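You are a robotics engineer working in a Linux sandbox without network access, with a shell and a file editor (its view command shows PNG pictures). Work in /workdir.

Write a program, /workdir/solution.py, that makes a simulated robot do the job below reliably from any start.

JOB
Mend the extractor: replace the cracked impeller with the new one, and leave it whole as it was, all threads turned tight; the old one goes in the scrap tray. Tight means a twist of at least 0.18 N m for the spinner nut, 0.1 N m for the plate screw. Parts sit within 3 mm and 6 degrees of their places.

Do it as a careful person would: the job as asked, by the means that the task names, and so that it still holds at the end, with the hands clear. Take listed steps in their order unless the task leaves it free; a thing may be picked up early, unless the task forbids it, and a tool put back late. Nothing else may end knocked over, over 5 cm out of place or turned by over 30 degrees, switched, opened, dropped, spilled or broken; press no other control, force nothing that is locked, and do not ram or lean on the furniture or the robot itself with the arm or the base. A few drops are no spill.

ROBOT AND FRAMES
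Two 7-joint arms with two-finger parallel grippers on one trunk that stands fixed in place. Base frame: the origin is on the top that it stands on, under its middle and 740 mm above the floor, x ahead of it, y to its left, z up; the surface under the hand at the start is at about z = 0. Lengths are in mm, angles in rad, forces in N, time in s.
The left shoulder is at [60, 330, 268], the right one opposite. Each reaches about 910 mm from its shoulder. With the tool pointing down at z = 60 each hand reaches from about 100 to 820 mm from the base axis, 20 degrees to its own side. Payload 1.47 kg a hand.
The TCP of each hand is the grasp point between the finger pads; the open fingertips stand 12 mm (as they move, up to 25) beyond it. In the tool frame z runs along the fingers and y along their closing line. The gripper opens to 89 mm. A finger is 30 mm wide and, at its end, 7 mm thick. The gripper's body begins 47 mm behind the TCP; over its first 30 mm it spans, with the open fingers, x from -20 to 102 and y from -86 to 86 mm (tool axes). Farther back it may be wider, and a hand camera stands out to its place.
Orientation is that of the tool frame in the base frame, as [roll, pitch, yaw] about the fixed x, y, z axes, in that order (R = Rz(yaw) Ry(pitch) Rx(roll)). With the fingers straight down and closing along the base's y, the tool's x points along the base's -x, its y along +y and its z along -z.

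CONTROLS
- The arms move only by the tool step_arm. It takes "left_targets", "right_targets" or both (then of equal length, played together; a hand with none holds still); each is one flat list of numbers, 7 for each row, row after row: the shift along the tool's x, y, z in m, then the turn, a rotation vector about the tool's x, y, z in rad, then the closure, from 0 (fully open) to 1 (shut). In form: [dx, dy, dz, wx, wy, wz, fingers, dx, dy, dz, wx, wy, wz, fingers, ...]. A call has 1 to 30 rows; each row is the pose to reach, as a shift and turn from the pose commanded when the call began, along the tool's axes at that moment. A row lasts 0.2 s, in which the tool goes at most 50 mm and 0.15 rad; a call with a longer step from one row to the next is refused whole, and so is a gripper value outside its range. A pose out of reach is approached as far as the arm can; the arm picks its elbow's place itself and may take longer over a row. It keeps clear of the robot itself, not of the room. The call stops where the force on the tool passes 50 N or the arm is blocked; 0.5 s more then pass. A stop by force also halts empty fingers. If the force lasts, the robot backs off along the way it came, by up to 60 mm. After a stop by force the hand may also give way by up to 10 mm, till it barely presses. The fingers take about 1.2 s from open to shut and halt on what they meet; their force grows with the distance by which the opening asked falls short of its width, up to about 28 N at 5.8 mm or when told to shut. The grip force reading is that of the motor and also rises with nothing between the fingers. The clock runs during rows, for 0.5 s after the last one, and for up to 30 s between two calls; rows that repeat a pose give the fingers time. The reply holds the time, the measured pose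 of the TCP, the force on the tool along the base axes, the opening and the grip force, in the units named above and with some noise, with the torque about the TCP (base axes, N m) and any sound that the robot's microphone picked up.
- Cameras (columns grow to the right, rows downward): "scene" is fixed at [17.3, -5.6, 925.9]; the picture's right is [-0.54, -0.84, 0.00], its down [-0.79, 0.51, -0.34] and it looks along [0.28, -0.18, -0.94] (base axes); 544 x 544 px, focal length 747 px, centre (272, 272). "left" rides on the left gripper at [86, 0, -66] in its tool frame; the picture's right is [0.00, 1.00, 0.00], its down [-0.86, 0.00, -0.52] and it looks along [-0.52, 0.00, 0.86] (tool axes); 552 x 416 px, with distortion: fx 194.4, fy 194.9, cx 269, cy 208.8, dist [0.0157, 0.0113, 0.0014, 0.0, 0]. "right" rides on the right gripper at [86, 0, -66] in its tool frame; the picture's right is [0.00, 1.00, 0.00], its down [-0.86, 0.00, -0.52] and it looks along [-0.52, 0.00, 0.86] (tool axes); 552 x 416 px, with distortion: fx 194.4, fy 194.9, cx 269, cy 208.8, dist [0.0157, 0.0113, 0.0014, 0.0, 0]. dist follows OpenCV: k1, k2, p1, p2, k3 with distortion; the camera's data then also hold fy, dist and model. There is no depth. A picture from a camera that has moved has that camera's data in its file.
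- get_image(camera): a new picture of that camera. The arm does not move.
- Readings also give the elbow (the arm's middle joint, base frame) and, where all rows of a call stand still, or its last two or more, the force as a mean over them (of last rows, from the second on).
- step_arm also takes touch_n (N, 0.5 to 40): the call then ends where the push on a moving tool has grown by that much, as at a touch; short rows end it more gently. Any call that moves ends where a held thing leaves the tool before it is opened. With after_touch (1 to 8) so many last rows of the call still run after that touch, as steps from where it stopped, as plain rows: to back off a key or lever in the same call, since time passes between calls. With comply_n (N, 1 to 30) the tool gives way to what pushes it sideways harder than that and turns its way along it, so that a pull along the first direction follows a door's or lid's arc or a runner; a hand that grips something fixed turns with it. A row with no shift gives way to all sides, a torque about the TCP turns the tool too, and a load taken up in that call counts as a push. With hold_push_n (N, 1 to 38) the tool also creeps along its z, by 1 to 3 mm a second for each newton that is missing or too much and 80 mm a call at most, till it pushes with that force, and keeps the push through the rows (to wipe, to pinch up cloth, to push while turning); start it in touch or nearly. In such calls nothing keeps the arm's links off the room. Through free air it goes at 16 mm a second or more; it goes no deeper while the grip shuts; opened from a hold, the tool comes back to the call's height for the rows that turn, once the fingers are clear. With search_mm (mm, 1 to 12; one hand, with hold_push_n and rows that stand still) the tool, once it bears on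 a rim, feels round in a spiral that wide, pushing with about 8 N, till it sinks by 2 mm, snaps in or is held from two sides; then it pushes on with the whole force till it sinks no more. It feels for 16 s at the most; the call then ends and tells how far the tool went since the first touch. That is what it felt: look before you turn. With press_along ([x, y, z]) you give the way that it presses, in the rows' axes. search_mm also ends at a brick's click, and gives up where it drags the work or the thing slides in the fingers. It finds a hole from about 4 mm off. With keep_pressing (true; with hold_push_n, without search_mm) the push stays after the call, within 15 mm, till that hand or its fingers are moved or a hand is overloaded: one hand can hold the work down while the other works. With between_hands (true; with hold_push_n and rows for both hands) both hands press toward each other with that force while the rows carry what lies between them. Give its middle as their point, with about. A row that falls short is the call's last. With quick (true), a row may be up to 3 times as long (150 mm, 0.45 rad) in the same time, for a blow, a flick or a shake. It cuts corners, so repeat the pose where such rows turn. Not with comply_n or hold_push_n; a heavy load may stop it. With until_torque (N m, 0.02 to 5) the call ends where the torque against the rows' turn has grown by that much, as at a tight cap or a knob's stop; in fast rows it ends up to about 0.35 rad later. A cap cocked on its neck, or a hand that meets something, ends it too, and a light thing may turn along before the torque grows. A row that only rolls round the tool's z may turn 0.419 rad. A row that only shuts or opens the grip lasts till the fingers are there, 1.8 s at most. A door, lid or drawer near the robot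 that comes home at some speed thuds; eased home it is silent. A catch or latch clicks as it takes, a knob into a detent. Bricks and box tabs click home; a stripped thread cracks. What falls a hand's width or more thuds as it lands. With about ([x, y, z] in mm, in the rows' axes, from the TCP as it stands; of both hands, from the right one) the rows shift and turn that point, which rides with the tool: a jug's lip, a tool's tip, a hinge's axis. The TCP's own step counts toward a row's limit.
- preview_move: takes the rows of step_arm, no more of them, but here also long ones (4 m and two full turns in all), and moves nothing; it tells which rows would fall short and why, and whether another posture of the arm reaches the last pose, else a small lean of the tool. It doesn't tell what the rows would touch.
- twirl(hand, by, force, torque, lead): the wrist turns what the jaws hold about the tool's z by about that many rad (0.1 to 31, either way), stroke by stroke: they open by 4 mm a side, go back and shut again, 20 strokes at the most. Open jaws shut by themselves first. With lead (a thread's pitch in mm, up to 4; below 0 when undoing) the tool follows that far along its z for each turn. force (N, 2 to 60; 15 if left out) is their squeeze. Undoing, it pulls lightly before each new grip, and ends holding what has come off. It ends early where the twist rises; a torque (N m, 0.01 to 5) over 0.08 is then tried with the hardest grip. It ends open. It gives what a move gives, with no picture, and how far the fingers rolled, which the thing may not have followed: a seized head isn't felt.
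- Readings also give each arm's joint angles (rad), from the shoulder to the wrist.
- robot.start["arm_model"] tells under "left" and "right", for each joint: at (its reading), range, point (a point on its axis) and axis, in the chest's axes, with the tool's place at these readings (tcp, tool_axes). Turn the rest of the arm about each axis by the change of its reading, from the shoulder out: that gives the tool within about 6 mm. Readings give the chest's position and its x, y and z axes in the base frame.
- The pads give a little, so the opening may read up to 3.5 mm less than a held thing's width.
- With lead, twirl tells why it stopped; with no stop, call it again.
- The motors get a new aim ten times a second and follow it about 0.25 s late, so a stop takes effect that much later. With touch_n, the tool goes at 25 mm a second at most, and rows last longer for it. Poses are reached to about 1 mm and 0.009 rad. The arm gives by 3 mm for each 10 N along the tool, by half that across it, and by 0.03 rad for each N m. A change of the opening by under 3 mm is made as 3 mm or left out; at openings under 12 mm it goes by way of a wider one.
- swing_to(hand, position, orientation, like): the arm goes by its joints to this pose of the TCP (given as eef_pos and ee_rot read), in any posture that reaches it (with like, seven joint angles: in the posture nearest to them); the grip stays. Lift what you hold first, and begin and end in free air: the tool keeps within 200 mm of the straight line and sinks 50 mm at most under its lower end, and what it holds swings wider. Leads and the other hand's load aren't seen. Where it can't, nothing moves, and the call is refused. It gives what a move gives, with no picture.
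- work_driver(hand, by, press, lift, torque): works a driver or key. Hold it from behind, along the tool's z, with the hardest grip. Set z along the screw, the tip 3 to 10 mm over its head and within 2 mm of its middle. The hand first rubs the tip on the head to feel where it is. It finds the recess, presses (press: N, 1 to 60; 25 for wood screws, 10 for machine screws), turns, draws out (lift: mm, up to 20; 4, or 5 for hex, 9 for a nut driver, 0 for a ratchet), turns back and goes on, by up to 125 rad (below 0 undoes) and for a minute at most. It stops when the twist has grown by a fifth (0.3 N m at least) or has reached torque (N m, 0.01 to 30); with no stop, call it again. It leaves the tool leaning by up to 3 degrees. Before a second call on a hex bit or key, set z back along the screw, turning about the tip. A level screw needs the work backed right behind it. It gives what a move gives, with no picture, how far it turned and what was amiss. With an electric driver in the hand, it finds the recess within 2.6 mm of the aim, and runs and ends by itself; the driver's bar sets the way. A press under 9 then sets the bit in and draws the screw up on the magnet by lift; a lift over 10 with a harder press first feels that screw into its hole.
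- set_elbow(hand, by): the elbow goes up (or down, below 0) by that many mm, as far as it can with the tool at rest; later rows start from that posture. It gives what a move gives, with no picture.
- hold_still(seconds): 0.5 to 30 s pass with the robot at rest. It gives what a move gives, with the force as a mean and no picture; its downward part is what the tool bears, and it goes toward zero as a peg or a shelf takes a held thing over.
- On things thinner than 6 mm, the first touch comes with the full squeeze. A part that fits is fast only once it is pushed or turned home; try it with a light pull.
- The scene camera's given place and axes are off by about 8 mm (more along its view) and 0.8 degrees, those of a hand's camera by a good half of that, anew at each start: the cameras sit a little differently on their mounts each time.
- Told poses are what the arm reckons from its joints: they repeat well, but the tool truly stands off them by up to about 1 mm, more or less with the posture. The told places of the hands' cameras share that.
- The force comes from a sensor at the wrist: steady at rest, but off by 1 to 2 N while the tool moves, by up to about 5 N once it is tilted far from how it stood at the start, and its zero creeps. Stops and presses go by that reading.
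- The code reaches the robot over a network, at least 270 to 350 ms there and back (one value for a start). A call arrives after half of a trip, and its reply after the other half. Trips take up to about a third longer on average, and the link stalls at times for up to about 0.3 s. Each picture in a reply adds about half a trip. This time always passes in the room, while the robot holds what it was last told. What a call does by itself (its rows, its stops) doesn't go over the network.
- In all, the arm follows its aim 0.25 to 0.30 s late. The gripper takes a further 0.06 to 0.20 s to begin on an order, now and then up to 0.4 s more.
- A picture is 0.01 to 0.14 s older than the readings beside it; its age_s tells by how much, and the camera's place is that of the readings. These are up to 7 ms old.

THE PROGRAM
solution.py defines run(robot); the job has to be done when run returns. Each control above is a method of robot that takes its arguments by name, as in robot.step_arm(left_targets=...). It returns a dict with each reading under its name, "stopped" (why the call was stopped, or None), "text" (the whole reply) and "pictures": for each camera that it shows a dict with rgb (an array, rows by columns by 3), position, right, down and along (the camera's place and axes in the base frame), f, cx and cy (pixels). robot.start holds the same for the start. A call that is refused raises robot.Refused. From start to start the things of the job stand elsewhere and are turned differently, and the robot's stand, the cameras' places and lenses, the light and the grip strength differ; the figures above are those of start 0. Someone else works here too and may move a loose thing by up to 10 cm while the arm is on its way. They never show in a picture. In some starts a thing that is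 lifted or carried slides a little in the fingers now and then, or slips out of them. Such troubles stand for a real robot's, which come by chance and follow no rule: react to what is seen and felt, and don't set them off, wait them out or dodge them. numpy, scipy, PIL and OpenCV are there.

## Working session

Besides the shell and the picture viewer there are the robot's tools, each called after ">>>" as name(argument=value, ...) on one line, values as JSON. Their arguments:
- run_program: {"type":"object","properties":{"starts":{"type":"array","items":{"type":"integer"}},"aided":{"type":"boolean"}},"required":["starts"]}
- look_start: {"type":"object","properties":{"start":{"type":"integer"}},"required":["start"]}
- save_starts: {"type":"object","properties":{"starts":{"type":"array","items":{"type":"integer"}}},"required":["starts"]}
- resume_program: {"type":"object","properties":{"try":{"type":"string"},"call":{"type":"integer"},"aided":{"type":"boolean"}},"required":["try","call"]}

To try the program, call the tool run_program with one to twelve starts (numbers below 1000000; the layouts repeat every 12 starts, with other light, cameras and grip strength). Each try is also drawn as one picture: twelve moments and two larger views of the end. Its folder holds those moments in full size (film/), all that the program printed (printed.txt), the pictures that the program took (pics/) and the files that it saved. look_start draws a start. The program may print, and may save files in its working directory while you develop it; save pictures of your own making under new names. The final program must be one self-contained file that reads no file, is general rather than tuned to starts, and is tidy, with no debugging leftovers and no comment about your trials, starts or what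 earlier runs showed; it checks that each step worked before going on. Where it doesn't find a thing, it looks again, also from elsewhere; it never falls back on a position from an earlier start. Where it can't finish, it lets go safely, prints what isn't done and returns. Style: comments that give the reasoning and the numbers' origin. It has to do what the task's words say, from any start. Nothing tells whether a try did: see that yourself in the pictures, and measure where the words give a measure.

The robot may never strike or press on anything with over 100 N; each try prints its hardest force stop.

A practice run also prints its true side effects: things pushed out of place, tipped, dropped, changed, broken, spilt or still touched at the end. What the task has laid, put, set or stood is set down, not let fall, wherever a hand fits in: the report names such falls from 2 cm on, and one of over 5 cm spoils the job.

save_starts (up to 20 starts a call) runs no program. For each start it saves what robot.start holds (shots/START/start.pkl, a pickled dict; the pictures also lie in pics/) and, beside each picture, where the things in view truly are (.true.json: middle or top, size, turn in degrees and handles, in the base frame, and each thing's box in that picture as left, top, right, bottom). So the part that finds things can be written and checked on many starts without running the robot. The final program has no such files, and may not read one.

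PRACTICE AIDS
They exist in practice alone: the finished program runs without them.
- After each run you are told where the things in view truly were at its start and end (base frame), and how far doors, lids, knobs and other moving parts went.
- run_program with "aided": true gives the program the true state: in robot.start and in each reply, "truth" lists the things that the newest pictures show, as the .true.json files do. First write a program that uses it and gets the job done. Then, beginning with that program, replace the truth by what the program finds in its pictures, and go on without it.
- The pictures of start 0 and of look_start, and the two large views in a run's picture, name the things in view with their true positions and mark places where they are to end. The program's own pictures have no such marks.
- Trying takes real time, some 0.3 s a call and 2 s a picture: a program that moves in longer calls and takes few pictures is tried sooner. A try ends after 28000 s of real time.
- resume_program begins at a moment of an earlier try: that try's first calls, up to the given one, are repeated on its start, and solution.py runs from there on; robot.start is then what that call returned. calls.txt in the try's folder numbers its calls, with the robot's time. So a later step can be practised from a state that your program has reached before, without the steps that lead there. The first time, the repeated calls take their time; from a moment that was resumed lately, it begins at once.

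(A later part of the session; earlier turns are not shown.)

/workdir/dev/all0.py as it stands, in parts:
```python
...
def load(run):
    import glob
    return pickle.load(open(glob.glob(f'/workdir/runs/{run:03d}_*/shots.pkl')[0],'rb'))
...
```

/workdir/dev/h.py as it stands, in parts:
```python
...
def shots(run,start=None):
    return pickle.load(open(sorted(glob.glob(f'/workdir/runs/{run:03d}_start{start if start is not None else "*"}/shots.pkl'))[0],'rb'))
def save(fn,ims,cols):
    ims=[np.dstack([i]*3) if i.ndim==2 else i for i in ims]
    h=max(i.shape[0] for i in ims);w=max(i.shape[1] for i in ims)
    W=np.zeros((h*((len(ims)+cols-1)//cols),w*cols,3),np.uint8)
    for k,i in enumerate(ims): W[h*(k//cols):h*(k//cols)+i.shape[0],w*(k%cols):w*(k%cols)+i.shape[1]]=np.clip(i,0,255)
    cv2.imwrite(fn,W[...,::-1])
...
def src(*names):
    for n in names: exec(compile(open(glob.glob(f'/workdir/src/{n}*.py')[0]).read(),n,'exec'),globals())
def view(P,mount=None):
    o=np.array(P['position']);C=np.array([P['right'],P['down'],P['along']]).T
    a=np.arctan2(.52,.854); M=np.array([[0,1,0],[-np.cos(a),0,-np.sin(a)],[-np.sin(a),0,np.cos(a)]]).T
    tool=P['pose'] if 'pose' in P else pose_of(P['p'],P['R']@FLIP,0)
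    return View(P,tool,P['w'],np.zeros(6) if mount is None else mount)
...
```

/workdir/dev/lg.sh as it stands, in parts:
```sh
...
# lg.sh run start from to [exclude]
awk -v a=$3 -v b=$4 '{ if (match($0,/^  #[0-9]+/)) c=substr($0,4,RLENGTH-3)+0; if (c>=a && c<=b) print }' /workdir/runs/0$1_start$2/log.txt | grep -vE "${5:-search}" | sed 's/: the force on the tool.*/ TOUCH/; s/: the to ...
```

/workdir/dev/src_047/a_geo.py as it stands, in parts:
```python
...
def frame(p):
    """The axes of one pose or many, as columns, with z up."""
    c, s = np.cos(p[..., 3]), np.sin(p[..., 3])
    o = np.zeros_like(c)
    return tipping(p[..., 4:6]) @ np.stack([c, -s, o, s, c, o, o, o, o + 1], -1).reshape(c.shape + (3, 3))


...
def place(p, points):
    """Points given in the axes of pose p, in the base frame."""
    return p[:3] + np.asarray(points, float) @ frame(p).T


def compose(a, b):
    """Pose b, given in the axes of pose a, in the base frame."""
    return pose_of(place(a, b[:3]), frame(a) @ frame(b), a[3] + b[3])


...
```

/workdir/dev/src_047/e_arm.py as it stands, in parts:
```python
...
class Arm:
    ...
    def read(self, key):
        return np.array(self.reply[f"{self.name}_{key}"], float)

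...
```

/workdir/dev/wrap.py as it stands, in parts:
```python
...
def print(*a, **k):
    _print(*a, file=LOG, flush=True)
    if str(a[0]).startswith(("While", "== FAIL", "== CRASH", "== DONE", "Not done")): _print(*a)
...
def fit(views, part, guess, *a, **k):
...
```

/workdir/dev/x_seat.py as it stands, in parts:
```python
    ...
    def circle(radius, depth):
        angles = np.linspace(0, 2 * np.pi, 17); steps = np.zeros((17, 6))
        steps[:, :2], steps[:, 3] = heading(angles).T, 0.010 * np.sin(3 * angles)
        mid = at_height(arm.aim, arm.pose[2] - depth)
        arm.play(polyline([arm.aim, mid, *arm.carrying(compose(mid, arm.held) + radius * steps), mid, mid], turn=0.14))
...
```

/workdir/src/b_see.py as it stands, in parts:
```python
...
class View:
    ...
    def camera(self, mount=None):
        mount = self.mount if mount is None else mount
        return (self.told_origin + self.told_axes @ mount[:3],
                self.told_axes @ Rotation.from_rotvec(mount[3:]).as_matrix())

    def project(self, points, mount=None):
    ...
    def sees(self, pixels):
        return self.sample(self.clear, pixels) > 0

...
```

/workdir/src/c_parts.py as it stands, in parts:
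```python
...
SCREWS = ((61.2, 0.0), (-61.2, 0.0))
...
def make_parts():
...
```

>>> run_program(starts=[156,157,158,159,160,161,162,163,164,165,166,167])

```text
start 156: the program ran to its end; ended at 189 s after 135 calls; force stops 0; side effects: none; picture: runs/048_start156/film.png
truly, at the start (base frame, mm): fan housing middle [237.0, -176.0, 31.0], turned -102.0 degrees; new impeller middle [190.0, 25.0, 17.0], turned -106.0 degrees; inlet plate middle [220.0, -173.0, 59.0], turned -102.0 degrees; spinner nut middle [220.0, -173.0, 52.0], turned -102.0 degrees; plate screw middle [233.0, -113.0, 51.0], turned -102.0 degrees; fan grille middle [220.0, -173.0, 73.0], turned -102.0 degrees; cracked impeller middle [220.0, -173.0, 29.0], turned -102.0 degrees; scrap tray top [234.0, -389.0, 4.0], turned -109.0 degrees; fan leaflet middle [525.0, -156.0, 133.0], turned -93.0 degrees; scrap tray middle [234.0, -389.0, 15.0], turned -109.0 degrees; screwdriver stand middle [53.0, -524.0, 43.0], turned -121.0 degrees
truly, at the end (base frame, mm): fan housing middle [237.0, -176.0, 31.0], turned -102.0 degrees; new impeller middle [190.0, 25.0, 17.0], turned -106.0 degrees; inlet plate middle [220.0, -173.0, 59.0], turned -102.0 degrees; spinner nut middle [220.0, -173.0, 52.0], turned -102.0 degrees; fan grille middle [220.0, -173.0, 73.0], turned -102.0 degrees; cracked impeller middle [220.0, -173.0, 29.0], turned -102.0 degrees; scrap tray top [234.0, -389.0, 4.0], turned -109.0 degrees; cross screwdriver middle [91.0, -513.0, 114.0], turned -125.0 degrees
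While finding the things: the right camera's pictures of the grille don't agree.
While finding the things: the right camera's pictures of the grille don't agree.
While finding the things: the right camera's pictures of the grille don't agree.
While finding the things: the right camera's pictures of the grille don't agree.
While finding the things: the left camera's pictures of the grille don't agree.
While finding the things: the right camera's pictures of the grille don't agree.
== FAILED finding the things

start 157: the program ran to its end; ended at 1493 s after 722 calls; force stops 0; side effects: none; picture: runs/048_start157/film.png
truly, at the start (base frame, mm): fan housing middle [175.0, -135.0, 31.0], turned -29.0 degrees; new impeller middle [182.0, 126.0, 17.0], turned -155.0 degrees; inlet plate middle [167.0, -150.0, 59.0], turned -29.0 degrees; spinner nut middle [167.0, -150.0, 52.0], turned -29.0 degrees; plate screw middle [220.0, -180.0, 51.0], turned -29.0 degrees; fan grille middle [167.0, -150.0, 73.0], turned -29.0 degrees; cracked impeller middle [167.0, -150.0, 29.0], turned -29.0 degrees; scrap tray top [322.0, -402.0, 4.0], turned -68.0 degrees; fan leaflet middle [492.0, -60.0, 133.0], turned -77.0 degrees; scrap tray middle [322.0, -402.0, 15.0], turned -68.0 degrees; screwdriver stand middle [111.0, -503.0, 43.0], turned -85.0 degrees
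truly, at the end (base frame, mm): fan housing middle [173.0, -142.0, 31.0], turned -31.0 degrees; new impeller middle [164.0, -156.0, 29.0], turned -164.0 degrees; inlet plate middle [164.0, -156.0, 59.0], turned -31.0 degrees; spinner nut middle [164.0, -156.0, 52.0], turned -126.0 degrees; plate screw middle [112.0, -125.0, 51.0], turned -169.0 degrees; plate screw middle [216.0, -188.0, 51.0], turned 67.0 degrees; fan grille middle [164.0, -156.0, 73.0], turned -31.0 degrees; cracked impeller middle [337.0, -417.0, 21.0], turned -112.0 degrees; scrap tray top [322.0, -402.0, 4.0], turned -68.0 degrees; cross screwdriver middle [135.0, -469.0, 114.0], turned -81.0 degrees
While taking off the grille: right hand: stopped in row 17 (right hand): the held thing left the tool; the commanded pose is now the measured one.
== DONE

start 158: the program ran to its end; ended at 1814 s after 833 calls; force stops 0; side effects: none; picture: runs/048_start158/film.png
truly, at the start (base frame, mm): fan housing middle [193.0, -96.0, 31.0], turned -77.0 degrees; new impeller middle [158.0, 90.0, 17.0], turned -149.0 degrees; inlet plate middle [176.0, -100.0, 59.0], turned -77.0 degrees; fan grille middle [176.0, -100.0, 73.0], turned -77.0 degrees; cracked impeller middle [176.0, -100.0, 29.0], turned -77.0 degrees; scrap tray top [313.0, -310.0, 4.0], turned -108.0 degrees; fan leaflet middle [460.0, 16.0, 133.0], turned -94.0 degrees; scrap tray middle [313.0, -310.0, 15.0], turned -108.0 degrees
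truly, at the end (base frame, mm): fan housing middle [196.0, -93.0, 31.0], turned -72.0 degrees; new impeller middle [180.0, -99.0, 29.0], turned -154.0 degrees; inlet plate middle [179.0, -98.0, 59.0], turned -73.0 degrees; spinner nut middle [180.0, -98.0, 52.0], turned 113.0 degrees; plate screw middle [198.0, -156.0, 51.0], turned -34.0 degrees; fan grille middle [180.0, -98.0, 73.0], turned -73.0 degrees; cracked impeller middle [327.0, -296.0, 21.0], turned -135.0 degrees; scrap tray top [313.0, -310.0, 4.0], turned -108.0 degrees; cross screwdriver middle [117.0, -427.0, 114.0], turned -95.0 degrees
== DONE

start 159: the program ran to its end; ended at 1663 s after 829 calls; force stops 0; side effects: none; picture: runs/048_start159/film.png
truly, at the start (base frame, mm): fan housing middle [184.0, -141.0, 31.0], turned -97.0 degrees; new impeller middle [214.0, 71.0, 17.0], turned 61.0 degrees; inlet plate middle [167.0, -139.0, 59.0], turned -97.0 degrees; spinner nut middle [167.0, -139.0, 52.0], turned -97.0 degrees; fan grille middle [167.0, -139.0, 73.0], turned -97.0 degrees; cracked impeller middle [167.0, -139.0, 29.0], turned -97.0 degrees; scrap tray top [239.0, -436.0, 4.0], turned -75.0 degrees; fan leaflet middle [496.0, -272.0, 133.0], turned -79.0 degrees; scrap tray middle [239.0, -436.0, 15.0], turned -75.0 degrees
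truly, at the end (base frame, mm): fan housing middle [199.0, -146.0, 31.0], turned -102.0 degrees; new impeller middle [182.0, -142.0, 29.0], turned 49.0 degrees; inlet plate middle [182.0, -142.0, 59.0], turned -102.0 degrees; spinner nut middle [182.0, -143.0, 52.0], turned -77.0 degrees; plate screw middle [195.0, -83.0, 57.0], turned -66.0 degrees; plate screw middle [161.0, -196.0, 52.0], turned 132.0 degrees; fan grille middle [401.0, 80.0, 16.0], turned -101.0 degrees; cracked impeller middle [252.0, -453.0, 21.0], turned 180.0 degrees; scrap tray top [239.0, -436.0, 4.0], turned -75.0 degrees; fan leaflet middle [496.0, -272.0, 133.0], turned -79.0 degrees; cross screwdriver middle [63.0, -462.0, 114.0], turned -68.0 degrees
While tightening the plate screws: the driver's tip and the screw are not where they should be.
While tightening the plate screws: the driver's tip and the screw are not where they should be.
While tightening the plate screws: the driver's tip and the screw are not where they should be.
While tightening the plate screws: the driver's tip and the screw are not where they should be.
While tightening the plate screws: the driver's tip and the screw are not where they should be.
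While tightening the plate screws: the driver's tip and the screw are not where they should be.
== FAILED tightening the plate screws

start 160: the program ran to its end; ended at 1359 s after 663 calls; force stops 0; side effects: none; picture: runs/048_start160/film.png
truly, at the start (base frame, mm): fan housing middle [241.0, -50.0, 31.0], turned 51.0 degrees; new impeller middle [10.0, -165.0, 17.0], turned -151.0 degrees; inlet plate middle [255.0, -61.0, 59.0], turned 51.0 degrees; fan grille middle [255.0, -61.0, 73.0], turned 51.0 degrees; cracked impeller middle [255.0, -61.0, 29.0], turned 51.0 degrees; scrap tray top [126.0, 174.0, 4.0], turned 95.0 degrees; cross screwdriver middle [292.0, 350.0, 114.0], turned 117.0 degrees; screwdriver stand middle [299.0, 389.0, 43.0], turned 122.0 degrees; scrap tray middle [126.0, 174.0, 15.0], turned 95.0 degrees
truly, at the end (base frame, mm): fan housing middle [244.0, -53.0, 31.0], turned 52.0 degrees; new impeller middle [258.0, -64.0, 29.0], turned 150.0 degrees; inlet plate middle [258.0, -64.0, 59.0], turned 52.0 degrees; spinner nut middle [258.0, -64.0, 52.0], turned -114.0 degrees; plate screw middle [220.0, -112.0, 51.0], turned 144.0 degrees; plate screw middle [295.0, -16.0, 51.0], turned -46.0 degrees; fan grille middle [258.0, -64.0, 73.0], turned 52.0 degrees; cracked impeller middle [118.0, 156.0, 21.0], turned -45.0 degrees; scrap tray top [126.0, 174.0, 4.0], turned 95.0 degrees; cross screwdriver middle [292.0, 348.0, 114.0], turned 129.0 degrees; screwdriver stand middle [299.0, 387.0, 43.0], turned 121.0 degrees
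== DONE

start 161: the program ran to its end; ended at 1596 s after 799 calls; force stops 0; side effects: none; picture: runs/048_start161/film.png
truly, at the start (base frame, mm): fan housing middle [230.0, -57.0, 31.0], turned -110.0 degrees; new impeller middle [121.0, 131.0, 17.0], turned 90.0 degrees; inlet plate middle [214.0, -51.0, 59.0], turned -110.0 degrees; spinner nut middle [214.0, -51.0, 52.0], turned -110.0 degrees; plate screw middle [235.0, 6.0, 51.0], turned -110.0 degrees; plate screw middle [193.0, -109.0, 51.0], turned -110.0 degrees; fan grille middle [214.0, -51.0, 73.0], turned -110.0 degrees; cracked impeller middle [214.0, -51.0, 29.0], turned -110.0 degrees; scrap tray top [241.0, -305.0, 4.0], turned -89.0 degrees; cross screwdriver middle [196.0, -435.0, 114.0], turned -89.0 degrees; fan leaflet middle [483.0, -150.0, 133.0], turned -94.0 degrees; scrap tray middle [241.0, -305.0, 15.0], turned -89.0 degrees; screwdriver stand middle [172.0, -467.0, 43.0], turned -84.0 degrees
truly, at the end (base frame, mm): fan housing middle [233.0, -53.0, 31.0], turned -107.0 degrees; new impeller middle [216.0, -48.0, 29.0], turned 93.0 degrees; inlet plate middle [216.0, -47.0, 59.0], turned -108.0 degrees; spinner nut middle [216.0, -48.0, 52.0], turned 114.0 degrees; plate screw middle [233.0, 13.0, 57.0], turned 23.0 degrees; plate screw middle [196.0, -104.0, 57.0], turned -111.0 degrees; fan grille middle [299.0, 180.0, 16.0], turned -61.0 degrees; cracked impeller middle [233.0, -285.0, 21.0], turned -90.0 degrees; scrap tray top [241.0, -305.0, 4.0], turned -89.0 degrees; cross screwdriver middle [197.0, -431.0, 114.0], turned -73.0 degrees
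While putting in the new impeller: no hand can reach the new impeller.
While tightening the plate screws: the driver's tip and the screw are not where they should be.
While tightening the plate screws: the driver's tip and the screw are not where they should be.
While tightening the plate screws: the driver's tip and the screw are not where they should be.
While tightening the plate screws: the driver's tip and the screw are not where they should be.
While tightening the plate screws: the driver's tip and the screw are not where they should be.
While tightening the plate screws: the driver's tip and the screw are not where they should be.
== FAILED tightening the plate screws

start 162: the program ran to its end; ended at 1481 s after 758 calls; force stops 0; side effects: none; picture: runs/048_start162/film.png
truly, at the start (base frame, mm): fan housing middle [185.0, -31.0, 31.0], turned -36.0 degrees; new impeller middle [210.0, 236.0, 17.0], turned -102.0 degrees; inlet plate middle [175.0, -45.0, 59.0], turned -36.0 degrees; plate screw middle [225.0, -81.0, 51.0], turned -36.0 degrees; fan grille middle [175.0, -45.0, 73.0], turned -36.0 degrees; cracked impeller middle [175.0, -45.0, 29.0], turned -36.0 degrees; scrap tray top [270.0, -271.0, 4.0], turned -83.0 degrees; fan leaflet middle [495.0, -136.0, 133.0], turned -89.0 degrees; scrap tray middle [270.0, -271.0, 15.0], turned -83.0 degrees; screwdriver stand middle [170.0, -449.0, 43.0], turned -93.0 degrees
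truly, at the end (base frame, mm): fan housing middle [185.0, -29.0, 31.0], turned -32.0 degrees; new impeller middle [176.0, -45.0, 29.0], turned -111.0 degrees; inlet plate middle [176.0, -43.0, 59.0], turned -32.0 degrees; spinner nut middle [176.0, -44.0, 52.0], turned 141.0 degrees; plate screw middle [124.0, -10.0, 57.0], turned 54.0 degrees; plate screw middle [228.0, -76.0, 51.0], turned 175.0 degrees; fan grille middle [360.0, 200.0, 16.0], turned -90.0 degrees; cracked impeller middle [258.0, -252.0, 21.0], turned -23.0 degrees; scrap tray top [270.0, -271.0, 4.0], turned -83.0 degrees; cross screwdriver middle [197.0, -419.0, 114.0], turned -83.0 degrees
While tightening the plate screws: the driver's tip and the screw are not where they should be.
While tightening the plate screws: the driver's tip and the screw are not where they should be.
While tightening the plate screws: the driver's tip and the screw are not where they should be.
While tightening the plate screws: the driver's tip and the screw are not where they should be.
While tightening the plate screws: the driver's tip and the screw are not where they should be.
While tightening the plate screws: the driver's tip and the screw are not where they should be.
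== FAILED tightening the plate screws

start 163: the program ran to its end; ended at 1392 s after 664 calls; force stops 0; side effects: none; picture: runs/048_start163/film.png
truly, at the start (base frame, mm): fan housing middle [84.0, 159.0, 31.0], turned -96.0 degrees; new impeller middle [265.0, 260.0, 17.0], turned -82.0 degrees; inlet plate middle [67.0, 160.0, 59.0], turned -96.0 degrees; spinner nut middle [67.0, 160.0, 52.0], turned -96.0 degrees; fan grille middle [67.0, 160.0, 73.0], turned -96.0 degrees; cracked impeller middle [67.0, 160.0, 29.0], turned -96.0 degrees; scrap tray top [276.0, -66.0, 4.0], turned -104.0 degrees; fan leaflet middle [486.0, 38.0, 133.0], turned -94.0 degrees; scrap tray middle [276.0, -66.0, 15.0], turned -104.0 degrees
truly, at the end (base frame, mm): fan housing middle [79.0, 166.0, 31.0], turned -93.0 degrees; new impeller middle [62.0, 166.0, 29.0], turned -63.0 degrees; inlet plate middle [62.0, 167.0, 59.0], turned -93.0 degrees; spinner nut middle [62.0, 167.0, 52.0], turned -111.0 degrees; plate screw middle [65.0, 228.0, 51.0], turned 159.0 degrees; plate screw middle [59.0, 106.0, 51.0], turned 115.0 degrees; fan grille middle [62.0, 167.0, 73.0], turned -93.0 degrees; cracked impeller middle [279.0, -86.0, 21.0], turned -135.0 degrees; scrap tray top [276.0, -66.0, 4.0], turned -104.0 degrees
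== DONE

start 164: the program ran to its end; ended at 1355 s after 642 calls; force stops 0; side effects: none; picture: runs/048_start164/film.png
truly, at the start (base frame, mm): fan housing middle [204.0, -123.0, 31.0], turned -44.0 degrees; new impeller middle [289.0, 82.0, 17.0], turned 147.0 degrees; inlet plate middle [192.0, -135.0, 59.0], turned -44.0 degrees; spinner nut middle [192.0, -135.0, 52.0], turned -44.0 degrees; plate screw middle [148.0, -93.0, 51.0], turned -44.0 degrees; plate screw middle [235.0, -178.0, 51.0], turned -44.0 degrees; fan grille middle [192.0, -135.0, 73.0], turned -44.0 degrees; cracked impeller middle [192.0, -135.0, 29.0], turned -44.0 degrees; scrap tray top [233.0, -438.0, 4.0], turned -102.0 degrees; scrap tray middle [233.0, -438.0, 15.0], turned -102.0 degrees; fan leaflet middle [504.0, -170.0, 133.0], turned -93.0 degrees; screwdriver stand middle [23.0, -541.0, 43.0], turned -79.0 degrees
truly, at the end (base frame, mm): fan housing middle [203.0, -122.0, 31.0], turned -43.0 degrees; new impeller middle [191.0, -135.0, 29.0], turned 128.0 degrees; inlet plate middle [191.0, -134.0, 59.0], turned -43.0 degrees; spinner nut middle [191.0, -135.0, 52.0], turned 68.0 degrees; plate screw middle [146.0, -93.0, 51.0], turned -168.0 degrees; fan grille middle [191.0, -135.0, 73.0], turned -43.0 degrees; cracked impeller middle [240.0, -458.0, 21.0], turned -135.0 degrees; scrap tray top [233.0, -438.0, 4.0], turned -102.0 degrees
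== DONE

start 165: the program ran to its end; ended at 1468 s after 761 calls; force stops 1, the hardest at 50 N; side effects: none; picture: runs/048_start165/film.png
truly, at the start (base frame, mm): fan housing middle [191.0, 111.0, 31.0], turned -97.0 degrees; new impeller middle [216.0, 406.0, 17.0], turned -167.0 degrees; inlet plate middle [174.0, 113.0, 59.0], turned -97.0 degrees; spinner nut middle [174.0, 113.0, 52.0], turned -97.0 degrees; fan grille middle [174.0, 113.0, 73.0], turned -97.0 degrees; cracked impeller middle [174.0, 113.0, 29.0], turned -97.0 degrees; scrap tray top [246.0, -119.0, 4.0], turned -90.0 degrees; fan leaflet middle [472.0, 102.0, 133.0], turned -99.0 degrees; cross screwdriver middle [133.0, -106.0, 114.0], turned -97.0 degrees; scrap tray middle [246.0, -119.0, 15.0], turned -90.0 degrees
truly, at the end (base frame, mm): fan housing middle [193.0, 111.0, 31.0], turned -94.0 degrees; new impeller middle [176.0, 113.0, 29.0], turned 98.0 degrees; inlet plate middle [176.0, 112.0, 59.0], turned -94.0 degrees; spinner nut middle [175.0, 113.0, 52.0], turned 60.0 degrees; plate screw middle [180.0, 173.0, 57.0], turned 138.0 degrees; plate screw middle [173.0, 56.0, 60.0], turned -135.0 degrees; fan grille middle [399.0, 462.0, 16.0], turned 21.0 degrees; cracked impeller middle [237.0, -100.0, 21.0], turned -90.0 degrees; scrap tray top [246.0, -119.0, 4.0], turned -90.0 degrees; cross screwdriver middle [133.0, -104.0, 114.0], turned -98.0 degrees
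While putting on the plate: left hand: stopped in row 11 (left hand): the force on the tool passed its limit at 50 N (the readings are from after the stop); the commanded pose is now the measured one.
While putting on the plate: the fingers don't get hold of the plate.
While tightening the plate screws: the driver's tip and the screw are not where they should be.
While tightening the plate screws: the driver's tip and the screw are not where they should be.
While tightening the plate screws: the driver's tip and the screw are not where they should be.
While tightening the plate screws: the driver's tip and the screw are not where they should be.
While tightening the plate screws: the driver's tip and the screw are not where they should be.
While tightening the plate screws: the driver's tip and the screw are not where they should be.
== FAILED tightening the plate screws

start 166: the program ran to its end; ended at 1705 s after 808 calls; force stops 0; side effects: none; picture: runs/048_start166/film.png
truly, at the start (base frame, mm): fan housing middle [89.0, -154.0, 31.0], turned -87.0 degrees; new impeller middle [133.0, 2.0, 17.0], turned 165.0 degrees; inlet plate middle [72.0, -155.0, 59.0], turned -87.0 degrees; fan grille middle [72.0, -155.0, 73.0], turned -87.0 degrees; cracked impeller middle [72.0, -155.0, 29.0], turned -87.0 degrees; scrap tray top [227.0, -358.0, 4.0], turned -82.0 degrees; fan leaflet middle [437.0, -250.0, 133.0], turned -85.0 degrees; scrap tray middle [227.0, -358.0, 15.0], turned -82.0 degrees
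truly, at the end (base frame, mm): fan housing middle [90.0, -159.0, 31.0], turned -88.0 degrees; new impeller middle [73.0, -159.0, 29.0], turned 145.0 degrees; inlet plate middle [73.0, -159.0, 59.0], turned -88.0 degrees; spinner nut middle [73.0, -159.0, 52.0], turned 146.0 degrees; plate screw middle [70.0, -98.0, 51.0], turned 41.0 degrees; fan grille middle [73.0, -159.0, 73.0], turned -88.0 degrees; cracked impeller middle [214.0, -340.0, 21.0], turned -90.0 degrees; scrap tray top [227.0, -358.0, 4.0], turned -82.0 degrees; fan leaflet middle [437.0, -250.0, 133.0], turned -85.0 degrees; cross screwdriver middle [69.0, -465.0, 114.0], turned -81.0 degrees
== DONE

start 167: the program ran to its end; ended at 1522 s after 755 calls; force stops 0; side effects: none; picture: runs/048_start167/film.png
truly, at the start (base frame, mm): fan housing middle [231.0, -185.0, 31.0], turned -87.0 degrees; new impeller middle [176.0, 11.0, 17.0], turned 114.0 degrees; inlet plate middle [214.0, -186.0, 59.0], turned -87.0 degrees; spinner nut middle [214.0, -186.0, 52.0], turned -87.0 degrees; plate screw middle [211.0, -125.0, 51.0], turned -87.0 degrees; plate screw middle [218.0, -247.0, 51.0], turned -87.0 degrees; fan grille middle [214.0, -186.0, 73.0], turned -87.0 degrees; cracked impeller middle [214.0, -186.0, 29.0], turned -87.0 degrees; scrap tray top [271.0, -408.0, 4.0], turned -91.0 degrees; fan leaflet middle [497.0, -119.0, 133.0], turned -84.0 degrees; scrap tray middle [271.0, -408.0, 15.0], turned -91.0 degrees; screwdriver stand middle [98.0, -518.0, 43.0], turned -82.0 degrees
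truly, at the end (base frame, mm): fan housing middle [230.0, -189.0, 31.0], turned -87.0 degrees; new impeller middle [212.0, -190.0, 29.0], turned 117.0 degrees; inlet plate middle [213.0, -191.0, 59.0], turned -87.0 degrees; spinner nut middle [213.0, -190.0, 52.0], turned -31.0 degrees; plate screw middle [210.0, -129.0, 51.0], turned 166.0 degrees; plate screw middle [216.0, -251.0, 51.0], turned 143.0 degrees; fan grille middle [213.0, -190.0, 73.0], turned -87.0 degrees; cracked impeller middle [280.0, -426.0, 21.0], turned -158.0 degrees; scrap tray top [271.0, -408.0, 4.0], turned -91.0 degrees; cross screwdriver middle [121.0, -485.0, 114.0], turned -74.0 degrees
== DONE
```

```bash
cd /workdir; for s in 157 158 159 160 161 162 163 164 165 166 167; do echo "--- $s"; awk '/^== STEP 8/{f=1} /^== STEP 9/{f=0} f' runs/048_start$s/log.txt | grep -E "^X| (dip_plate|lower|wiggle) " | sed 's/ J-\?[0-9]*\/-\?[0-9]*\/-\?[0-9]*//; s/: the force on the tool.*/ TOUCH/; s/(right hand)//; s/(left hand)//' | cut -c1-120 | awk '/^X/{printf " %s",$3; next} {printf "\n%s",$0}' | head -24; echo; done
```

```text
--- 157

  #503 t1024 r dip_plate n3  (162.7 -155.6 82.2 y104.0 l-1.9,6.8) F[ 0.8 -0.6 -1.5] Mz0.05 w81.9   0.00 0.00
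  #505 t1027 r lower n3 t3 (162.4 -155.3 74.2 y103.8 l-1.8,6.9) F[ 0.1 -0.1 -0.7] Mz0.00 w81.9 row 3  TOUCH
--- 158

  #551 t1236 r dip_plate n3  (177.8 -96.6 81.4 y62.6 l-0.0,-0.1) F[-0.5  0.7 -1. ] Mz0.05 w82.0   0.00 0.00
  #553 t1237 r lower n4 t3 (177.9 -97.1 79.0 y62.6 l0.0,-0.0) F[-1.4  0.6 -5. ] Mz0.02 w82.0 row 2  TOUCH
  #554 t1242 r wiggle n18 h3 (177.9 -96.7 73.2 y62.9 l-0.3,0.2) F[0.6 0.3 0.6] Mz0.11 w82.0  
  #555 t1243 r lower n2 t3 (178.0 -96.5 73.1 y62.7 l-0.4,0.2) F[-0.6  0.7  0. ] Mz0.08 w82.0 row 2  TOUCH
--- 159

  #566 t1189 l dip_plate n3  (180.6 -140.8 82.1 y-57.0 l0.1,0.3) F[ 0.1  0.4 -1.4] Mz-0.01 w81.9   0.00 0.00
  #568 t1191 l lower n4 t3 (180.3 -141.2 77.6 y-57.0 l-0.0,0.2) F[ 0.   0.5 -1. ] Mz-0.03 w81.9 row 3  TOUCH
  #569 t1196 l wiggle n18 h3 (181.3 -141.0 73.0 y-56.9 l-0.4,0.2) F[ 1.1 -2.3  1.5] Mz0.04 w81.9  
  #570 t1197 l lower n1 t3 (181.1 -140.8 72.6 y-56.8 l-0.5,0.2) F[ 0.2 -0.3  0.6] Mz0.06 w81.9 row 1  TOUCH
--- 160

  #471 t961 l dip_plate n3  (256.8 -60.8 81.5 y-82.8 l-0.1,-0.0) F[-0.8 -0.6 -1. ] Mz0.03 w82.1   0.69 0.00
  #473 t963 l lower n4 t3 (257.0 -60.9 73.0 y-82.8 l-0.1,0.1) F[-1.1  0.   0.4] Mz0.03 w82.1 row 4  TOUCH
--- 161

  #490 t995 r dip_plate n3  (216.4 -48.2 80.9 y27.7 l0.1,0.0) F[ 0.4 -1.  -0.8] Mz0.02 w82.1   0.37 0.00
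  #492 t997 r lower n4 t3 (216.4 -47.8 72.5 y27.7 l-0.0,0.1) F[ 0.4 -1.2 -0.6] Mz0.01 w82.1 row 4  TOUCH
--- 162

  #446 t901 r dip_plate n3  (174.2 -45.2 82.5 y13.4 l0.0,-0.1) F[ 0.1  0.  -1.1] Mz0.00 w82.0   0.00 0.00
  #448 t903 r lower n4 t3 (174.6 -45.3 81.0 y13.3 l0.1,-0.1) F[ 0.7 -1.1 -2.2] Mz-0.07 w82.0 row 2  TOUCH
  #449 t907 r wiggle n18 h3 (174.2 -44.9 75.4 y13.4 l-0.1,-0.2) F[ 0.   0.8 -0.7] Mz0.00 w82.0  
  #450 t908 r lower n2 t3 (174.6 -44.7 75.5 y13.4 l-0.1,-0.1) F[-0.2  0.2 -0.5] Mz-0.02 w82.0 row 1  TOUCH
--- 163

  #450 t934 l dip_plate n3  (161.6 128.6 81.5 y-48.5 l-0.1,-0.0) F[ 0.1  0.  -0.5] Mz0.02 w82.1   1.51 0.60
  #457 t946 l dip_plate n3  (162.2 129.1 81.3 y-48.8 l0.2,-0.1) F[ 0.9  0.1 -1.7] Mz0.09 w82.1   2.59 2.76
  #464 t960 l dip_plate n3  (161.3 130.5 81.1 y-48.6 l-3.0,3.5) F[-0.2  1.8 -0.4] Mz-0.15 w82.1   0.53 0.00
  #466 t962 l lower n3 t3 (161.4 129.3 73.1 y-48.3 l-3.2,3.4) F[-0.2  0.5  0.4] Mz-0.07 w82.1 row 3  TOUCH
--- 164

  #442 t920 r dip_plate n3  (190.3 -136.7 80.5 y92.0 l0.1,0.1) F[ 0.4  0.  -1. ] Mz0.01 w81.9   1.27 2.27
  #449 t933 r dip_plate n3  (190.3 -136.4 81.1 y92.1 l0.0,0.6) F[ 0.4 -0.1 -1.2] Mz0.00 w81.9   0.17 0.37
  #451 t935 r lower n4 t3 (190.4 -136.0 72.4 y92.0 l0.1,0.6) F[ 0.8 -0.1 -0.1] Mz0.01 w81.9 row 4  TOUCH
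--- 165

  #446 t920 l dip_plate n3  (175.7 114.2 80.5 y-49.2 l-0.2,-0.0) F[-0.2  0.5 -1.1] Mz0.00 w82.0   1.18 0.47
  #453 t933 l dip_plate n3  (175.8 112.5 81.6 y-49.4 l3.3,-3.8) F[-0.3  0.8  0.1] Mz-0.02 w82.0   0.53 0.17
  #455 t935 l lower n4 t3 (175.7 112.8 81.5 y-49.4 l3.4,-3.9) F[-0.1  0.4 -1.1] Mz-0.01 w82.0 row 2  TOUCH
  #456 t939 l wiggle n18 h3 (175.8 112.5 80.4 y-49.7 l3.3,-3.7) F[ 1.6  0.2 -1.1] Mz0.04 w82.0  
  #457 t940 l lower n3 t3 (175.8 112.6 80.1 y-49.8 l3.3,-3.7) F[ 0.2  0.6 -1.1] Mz-0.01 w82.0 row 1  TOUCH
  #458 t943 l wiggle n18 h3 (175.0 112.8 77.6 y-49.3 l3.4,-3.8) F[ 0.  -0.2 -0.4] Mz-0.05 w82.0 row 11  TOUCH
  #468 t964 l lower n14 t3 (98.9 582.6 30.3 y81.3 l1.2,7.8) F[-0.1  0.3 -1.3] Mz-0.02 w82.0 row 13  TOUCH
  #526 t1073 l dip_plate n3  (174.5 113.8 81.5 y-49.4 l0.0,-0.1) F[-0.1  0.8 -1. ] Mz-0.01 w82.0   0.00 0.00
  #528 t1075 l lower n4 t3 (174.5 113.3 71.9 y-49.4 l0.1,-0.1) F[-0.6  0.8  1.1] Mz-0.04 w82.0 row 4  TOUCH
--- 166

  #509 t1180 l dip_plate n3  (130.3 -137.8 80.9 y46.4 l0.1,0.1) F[ 0.4  0.  -1.2] Mz0.03 w81.9   2.03 1.21
  #516 t1193 l dip_plate n3  (130.3 -137.9 80.5 y46.4 l-0.3,-0.8) F[-0.3  0.4 -1.7] Mz0.02 w81.9   0.00 0.00
  #518 t1195 l lower n4 t3 (130.7 -138.4 72.4 y46.4 l-0.4,-0.6) F[ 0.3  0.2 -0.6] Mz0.03 w81.9 row 4  TOUCH
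--- 167

  #536 t1065 l dip_plate n3  (209.3 -189.7 81.5 y-42.5 l0.0,-0.1) F[-0.8  1.1 -0.5] Mz0.09 w82.1   0.37 0.17
  #538 t1067 l lower n4 t3 (210.0 -190.4 73.2 y-42.6 l-0.1,0.1) F[-0.8 -0.4  0.3] Mz0.01 w82.1 row 4  TOUCH
```

```bash
cd /workdir; head -60 runs/048_start156/log.txt | cut -c1-170
```

```text
== STEP 0 finding the things at call 0 cpu 1
  #1 t1 l survey n1  (388.5 -51.1 330.3 y-180.0 l-0.1,0.1) F[0.  0.1 0.1] Mz-0.01 w89.0 J4/4/94  
  #2 t2 r survey n3  (430.2 -486.1 330.4 y-180.2 l-0.1,-0.0) F[-0.1  0.1 -0.3] Mz0.00 w89.0 J-20/40/115  
  #4 t9 l travel n26  (300.0 110.2 389.4 y8.5 l-0.1,0.2) F[ 0.1  0.3 -0.1] Mz-0.01 w89.0 J-29/12/116  
  #7 t12 l travel n8  (300.1 330.0 390.0 y-25.8 l0.1,-0.1) F[-0.2 -0.3 -0.1] Mz0.00 w89.0 J-46/-15/125  
  #10 t18 r travel n24  (300.2 -109.7 390.0 y-8.4 l-0.1,0.1) F[-0.1 -0.1 -0.4] Mz0.00 w89.0 J-36/33/115  
  #13 t22 r travel n8  (299.9 -330.6 389.7 y25.9 l0.1,-0.2) F[ 0.1  0.  -0.3] Mz0.01 w89.0 J-44/0/126  
    search grille (212.5 -177.5 57.7 y79.1 l0.0,0.0) 0.51
    search new impeller (184.4 24.4 0.0 y0.0 l0.0,0.0) 0.83
    search tray (236.0 -388.0 0.0 y72.2 l0.0,0.0) 0.84
While finding the things: the right camera's pictures of the grille don't agree.
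  #15 t27 l free_hands n1  (300.1 329.8 390.0 y-25.8 l0.1,-0.1) F[-0.2 -0.1  0.1] Mz0.00 w89.0 J-46/-15/125  
  #16 t28 r free_hands n1  (299.8 -330.5 389.7 y25.9 l0.1,-0.2) F[ 0.   0.  -0.2] Mz0.00 w89.0 J-44/0/126  
  #18 t30 r travel n5  (310.1 -330.2 470.1 y25.9 l0.1,-0.2) F[ 0.  -0.2 -0.4] Mz0.00 w89.0 J-35/0/107  
  #20 t32 l travel n5  (309.5 329.5 469.8 y-25.8 l0.1,-0.1) F[-0.2  0.  -0.3] Mz-0.01 w89.0 J-37/-14/107  
  #21 t33 l survey n1  (309.4 329.5 469.7 y-25.8 l0.1,-0.1) F[-0.1  0.2 -0.3] Mz0.00 w89.0 J-37/-14/107  
  #22 t34 r survey n1  (310.0 -330.2 469.9 y25.9 l0.1,-0.2) F[-0.1 -0.2 -0.4] Mz0.00 w89.0 J-35/0/107  
  #24 t37 l travel n8  (300.4 110.1 390.0 y8.7 l-0.1,0.1) F[-0.2  0.  -0.1] Mz-0.01 w89.0 J-28/12/116  
  #27 t40 l travel n8  (300.2 330.4 390.2 y-25.7 l-0.1,-0.2) F[-0.2 -0.2 -0.3] Mz-0.01 w89.0 J-46/-14/126  
  #30 t44 r travel n11  (300.7 -109.9 389.6 y-8.6 l-0.1,0.2) F[-0.1 -0.1 -0.1] Mz0.00 w89.0 J-35/32/115  
  #33 t48 r travel n13  (299.3 -329.9 389.6 y25.7 l0.0,-0.0) F[-0.2  0.1  0.4] Mz0.00 w89.0 J-44/3/126  
    search grille (212.5 -177.5 57.7 y79.1 l0.0,0.0) 0.49
    search new impeller (184.4 24.4 0.0 y0.0 l0.0,0.0) 0.84
    search tray (236.0 -388.0 0.0 y72.2 l0.0,0.0) 0.85
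While finding the things: the right camera's pictures of the grille don't agree.
  #35 t54 l free_hands n1  (300.3 330.1 390.2 y-25.7 l-0.1,-0.2) F[-0.1  0.  -0.4] Mz0.00 w89.0 J-46/-14/126  
  #36 t55 r free_hands n1  (299.5 -329.8 389.6 y25.7 l0.0,-0.0) F[-0.2  0.1  0.3] Mz0.00 w89.0 J-44/3/126  
  #38 t57 l travel n5  (310.1 329.4 470.5 y-25.7 l-0.1,-0.2) F[ 0.1  0.  -0.5] Mz0.00 w89.0 J-37/-14/107  
  #40 t59 r travel n5  (309.6 -330.3 470.2 y25.7 l0.0,-0.0) F[-0.4  0.2 -0.1] Mz0.00 w89.0 J-35/2/107  
  #41 t60 l survey n1  (310.0 329.6 470.3 y-25.7 l-0.1,-0.2) F[ 0.3  0.1 -0.1] Mz-0.01 w89.0 J-37/-14/107  
  #42 t61 r survey n1  (309.6 -330.3 470.1 y25.7 l0.0,-0.0) F[-0.3  0.2 -0.1] Mz-0.01 w89.0 J-35/3/107  
  #44 t64 l travel n8  (299.9 110.1 390.7 y8.6 l-0.1,0.0) F[ 0.1 -0.2 -0.1] Mz-0.01 w89.0 J-28/12/116  
  #47 t67 l travel n8  (299.7 330.0 389.6 y-25.8 l0.1,-0.1) F[-0.1  0.  -0.2] Mz0.00 w89.0 J-46/-15/126  
  #50 t71 r travel n12  (300.0 -109.9 390.0 y-8.6 l0.1,0.0) F[-0.1 -0.2 -0.5] Mz0.01 w89.0 J-38/35/115  
  #53 t75 r travel n11  (300.1 -330.0 389.3 y25.8 l0.1,0.1) F[-0.3 -0.3  0.1] Mz0.00 w89.0 J-44/6/126  
    search grille (212.5 -177.5 57.7 y79.1 l0.0,0.0) 0.48
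    search new impeller (184.4 24.4 0.0 y0.0 l0.0,0.0) 0.83
    search tray (236.0 -388.0 0.0 y72.2 l0.0,0.0) 0.84
  #56 t82 l travel n5  (310.4 329.9 470.1 y-25.8 l0.1,-0.1) F[ 0.   0.  -0.3] Mz-0.01 w89.0 J-37/-14/107  
  #58 t84 r travel n7  (262.1 -177.9 299.8 y44.8 l-0.1,0.1) F[ 0.  -0.2 -0.1] Mz0.00 w89.0 J-50/22/141  
    search grille (215.0 -175.0 47.7 y79.1 l0.0,0.0) 0.46
    search grille (217.5 -175.0 52.7 y79.1 l0.0,0.0) 0.45
    search grille (210.0 -160.0 57.7 y79.1 l0.0,0.0) 0.30
    search grille (230.0 -187.5 62.7 y79.1 l0.0,0.0) 0.18
    search grille (220.0 -165.0 67.7 y79.1 l0.0,0.0) 0.19
    fit[12] grille x1 (217.0 -175.5 50.0 y78.2 l0.0,0.0) share 0.73 moved 3.1 
  #61 t90 r travel n15  (262.9 -176.9 240.5 y142.5 l0.1,0.0) F[ 0.2 -0.1 -0.1] Mz0.00 w89.0 J-45/6/151  
    search grille (225.0 -177.5 47.7 y79.1 l0.0,0.0) 0.55
    search grille (212.5 -175.0 52.7 y79.1 l0.0,0.0) 0.45
    search grille (215.0 -162.5 57.7 y79.1 l0.0,0.0) 0.27
    search grille (122.5 -157.5 62.7 y79.1 l0.0,0.0) 0.21
    search grille (227.5 -167.5 67.7 y79.1 l0.0,0.0) 0.35
    fit[13] grille x1 (223.6 -177.1 49.8 y78.3 l0.0,0.0) share 0.82 moved 2.6 
  #64 t96 r travel n11  (273.8 -177.5 149.5 y77.4 l-0.1,0.0) F[ 0.  -0.1 -0.1] Mz0.00 w89.0 J-40/21/162  
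  #67 t100 r travel n11  (273.7 -177.0 150.0 y8.9 l0.1,0.1) F[ 0.3 -0.1 -0.1] Mz0.00 w89.0 J-44/35/161  
  #70 t103 r travel n10  (273.8 -177.1 239.8 y-54.3 l0.0,0.0) F[0.3 0.1 0. ] Mz-0.01 w89.0 J-57/37/149  
    search grille (218.6 -167.1 47.7 y79.1 l0.0,0.0) 0.46
    search grille (218.6 -169.6 52.7 y79.1 l0.0,0.0) 0.38
    search grille (218.6 -179.6 57.7 y79.1 l0.0,0.0) 0.28
    search grille (218.6 -179.6 62.7 y75.6 l0.0,0.0) 0.24
```

```bash
cd /workdir; cat > dev/e81.py <<'P'
exec(open('dev/h.py').read()); src('a','b','c')
run=int(sys.argv[1]); ims=[]
for s in map(int,sys.argv[2:]):
    S=shots(run,s)
    L=[P for P in S if P['load']=='plate' and P['step']==8 and 'dip_plate' in P['who']][:2]
    G=[P for P in S if P['step']==9 and 'gauge_driver' in P['who'] and 'aim_driver' in P['who'] and 'check_load' not in P['who']]
    row=[]
    for sc in SCREWS:
        for P in L:
            v=view(P,P['mount']); c=v.project(place(compose(P['pose'],P['held']),(*sc,7)))
            row.append(cv2.resize(cv2.getRectSubPix(P['rgb'],(50,50),tuple(map(float,c))),None,fx=4,fy=4,interpolation=cv2.INTER_CUBIC))
    for P in [G[0],G[1],G[-1]]:
        v=view(P,P['mount']); c=v.project(compose(P['pose'],P['held'])[:3])
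        row.append(cv2.resize(cv2.getRectSubPix(P['rgb'],(66,66),tuple(map(float,c))),(200,200),interpolation=cv2.INTER_CUBIC))
    ims+=row
save('v1.png',ims,7)
P
python3 dev/e81.py 48 159 161 162 165; for s in 159 161 162; do echo "--- $s"; awk '/^== STEP 9/{f=1} f' runs/048_start$s/log.txt | grep -E "fit.*screw|^While|fit.* driver.*x1" | grep -B1 -A1 screw | grep -v '^--' | cut -c1-120 | head -12; done
```

```text
--- 159
    fit[68] driver x1 (185.5 -204.5 56.0 y139.4 l0.4,-0.3) share 0.86 moved 3.2 
    fit[68] screw x1 (170.0 -203.4 62.6 y0.0 l0.0,0.0) share 0.00 moved 0.0 
While tightening the plate screws: the driver's tip and the screw are not where they should be.
    fit[70] driver x1 (58.0 -454.2 99.7 y-59.9 l0.0,-0.4) share 0.84 moved 0.5 
    fit[76] driver x1 (186.6 -207.4 56.0 y138.9 l-1.1,1.2) share 0.83 moved 0.6 
    fit[76] screw x1 (169.6 -203.4 62.6 y0.0 l0.0,0.0) share 0.00 moved 0.0 
While tightening the plate screws: the driver's tip and the screw are not where they should be.
    fit[78] driver x1 (57.0 -454.9 100.2 y-60.1 l0.2,0.1) share 0.89 moved 0.2 
    fit[84] driver x1 (184.2 -205.3 56.0 y138.9 l0.6,-0.1) share 0.86 moved 3.1 
    fit[84] screw x1 (168.9 -203.0 62.6 y0.0 l0.0,0.0) share 0.00 moved 0.0 
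While tightening the plate screws: the driver's tip and the screw are not where they should be.
    fit[86] driver x1 (57.3 -454.5 99.7 y-59.8 l0.0,0.1) share 0.89 moved 0.9 
--- 161
    fit[53] driver x1 (214.4 -112.3 56.0 y193.2 l0.3,-0.1) share 0.74 moved 1.4 
    fit[53] screw x1 (198.1 -106.5 62.7 y0.0 l0.0,0.0) share 0.69 moved 0.3 
    fit[55] driver x1 (198.6 -106.1 76.4 y193.4 l0.2,-0.3) share 1.00 moved 1.3 
    fit[56] driver x1 (215.4 -111.5 56.0 y193.3 l0.1,-0.0) share 0.89 moved 1.0 
    fit[56] screw x1 (197.7 -108.0 56.7 y0.0 l0.0,0.0) share 0.38 moved 1.3 
While tightening the plate screws: the driver's tip and the screw are not where they should be.
    fit[58] driver x1 (195.7 -430.5 99.6 y3.8 l0.1,-0.1) share 1.00 moved 0.3 
    fit[64] driver x1 (214.2 -112.1 56.0 y193.4 l0.2,0.0) share 0.83 moved 1.5 
    fit[64] screw x1 (198.0 -107.5 56.8 y0.0 l0.0,0.0) share 0.50 moved 0.8 
    fit[66] driver x1 (199.8 -106.3 76.2 y193.2 l-0.1,-0.1) share 1.00 moved 1.6 
    fit[67] driver x1 (214.4 -112.4 56.0 y193.3 l0.3,0.3) share 0.83 moved 1.1 
    fit[67] screw x1 (197.7 -107.9 56.7 y0.0 l0.0,0.0) share 0.38 moved 1.3 
--- 162
    fit[49] driver x1 (236.2 -61.9 56.0 y191.7 l0.9,0.4) share 0.89 moved 2.6 
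    fit[49] screw x1 (228.8 -76.4 62.5 y0.0 l0.0,0.0) share 1.00 moved 0.2 
    fit[51] driver x1 (126.3 -11.7 75.5 y213.6 l-0.2,-0.0) share 1.00 moved 2.5 
    fit[52] driver x1 (133.0 2.8 56.0 y213.4 l0.2,0.4) share 0.78 moved 2.2 
    fit[52] screw x1 (124.2 -11.8 62.4 y0.0 l0.0,0.0) share 0.00 moved 0.0 
While tightening the plate screws: the driver's tip and the screw are not where they should be.
    fit[54] driver x1 (197.6 -415.9 100.2 y-4.6 l-0.0,-0.0) share 1.00 moved 0.8 
    fit[60] driver x1 (131.5 2.2 56.0 y213.4 l0.7,0.7) share 0.64 moved 3.0 
    fit[60] screw x1 (124.1 -11.7 62.4 y0.0 l0.0,0.0) share 0.00 moved 0.0 
While tightening the plate screws: the driver's tip and the screw are not where they should be.
    fit[62] driver x1 (199.6 -415.2 100.0 y-5.1 l-0.2,0.1) share 1.00 moved 0.7 
    fit[68] driver x1 (133.8 4.1 56.0 y213.5 l-0.4,-0.3) share 0.88 moved 0.1 
```

View /workdir/v1.png

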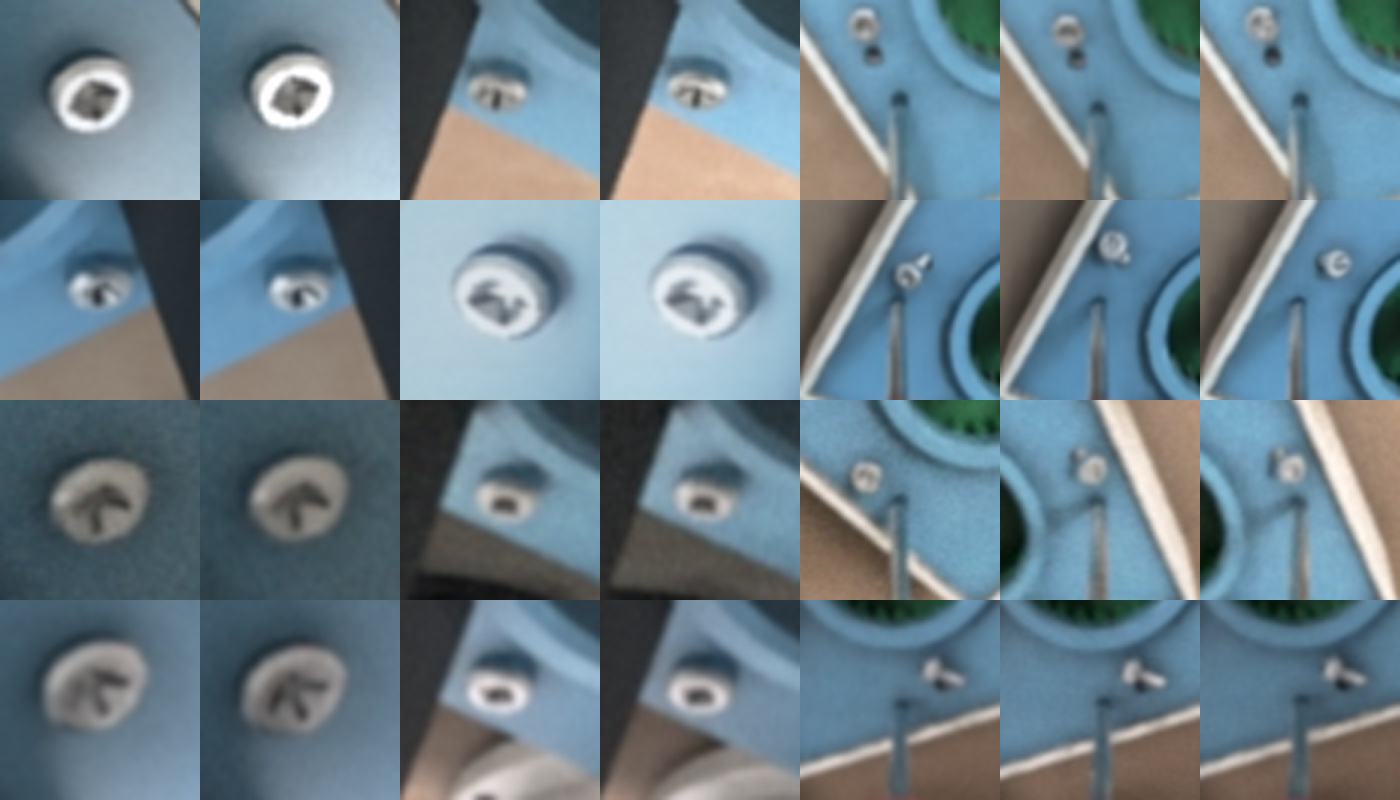

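```bash
cd /workdir; cat > dev/e82.py <<'P'
exec(open('dev/h.py').read()); src('a','b','c')
import pickle
ims=[];C=[]
for s in (157,158,159,160,161,163,164,166,167):
    S=shots(48,s); snaps=pickle.load(open(f'/workdir/runs/048_start{s}/snaps.pkl','rb'))
    H=pickle.loads(snaps[9][1])['parts']['housing']
    housing=make_parts()[0]
    for k,P in enumerate(S):
        if P['step'] in (4,5,6,7,8) and P['load'] in (None,'nut'):
            v=view(P,P['mount'])
            for sc in SCREWS:
                p=place(H,(*sc,52)); d=np.linalg.norm(p-v.camera()[0]); c=v.project(p)
                if d<175 and v.sees(c[None])[0]: C.append((d,s,k,sc,H,P))
C.sort(key=lambda c:c[0]); print(len(C))
for d,s,k,sc,H,P in C[:12]:
    v=view(P,P['mount']); H2,sh=fit([v],housing,H)
    p=place(H2,(*sc,52)); c=v.project(p); print(s,k,round(d),round(sh,2),(v.camera()[0]-p)@frame(H2))
    im=cv2.resize(cv2.getRectSubPix(P['rgb'],(56,56),tuple(map(float,c))),None,fx=6,fy=6,interpolation=cv2.INTER_CUBIC)
    for z,col in((52,(255,0,0)),(48,(0,0,255))):
        q=(v.project(place(H2,(*sc,z)))-c)*6+167.5; cv2.circle(im,(int(q[0]),int(q[1])),2,col,-1)
    ims.append(im)
save('v1.png',ims,4)
P
python3 dev/e82.py
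```

```text
54
160 34 126 1.0 [ 34.08  -1.58 121.66]
167 51 128 1.0 [ -8.98  41.55 120.38]
167 50 128 0.98 [ -8.97  41.51 120.38]
163 31 130 1.0 [-27.05   1.76 127.86]
159 50 131 0.9 [-25.04  44.49 121.08]
159 58 136 0.98 [-21.31  34.79 129.04]
159 57 136 0.98 [-21.31  34.76 129.04]
160 42 137 0.93 [ -2.05  60.27 123.05]
160 41 137 0.92 [ -2.    60.25 123.15]
163 38 138 1.0 [ -6.76 -69.48 121.15]
163 39 138 1.0 [ -6.76 -69.47 121.15]
166 41 138 0.93 [ -8.17  56.39 126.2 ]
```

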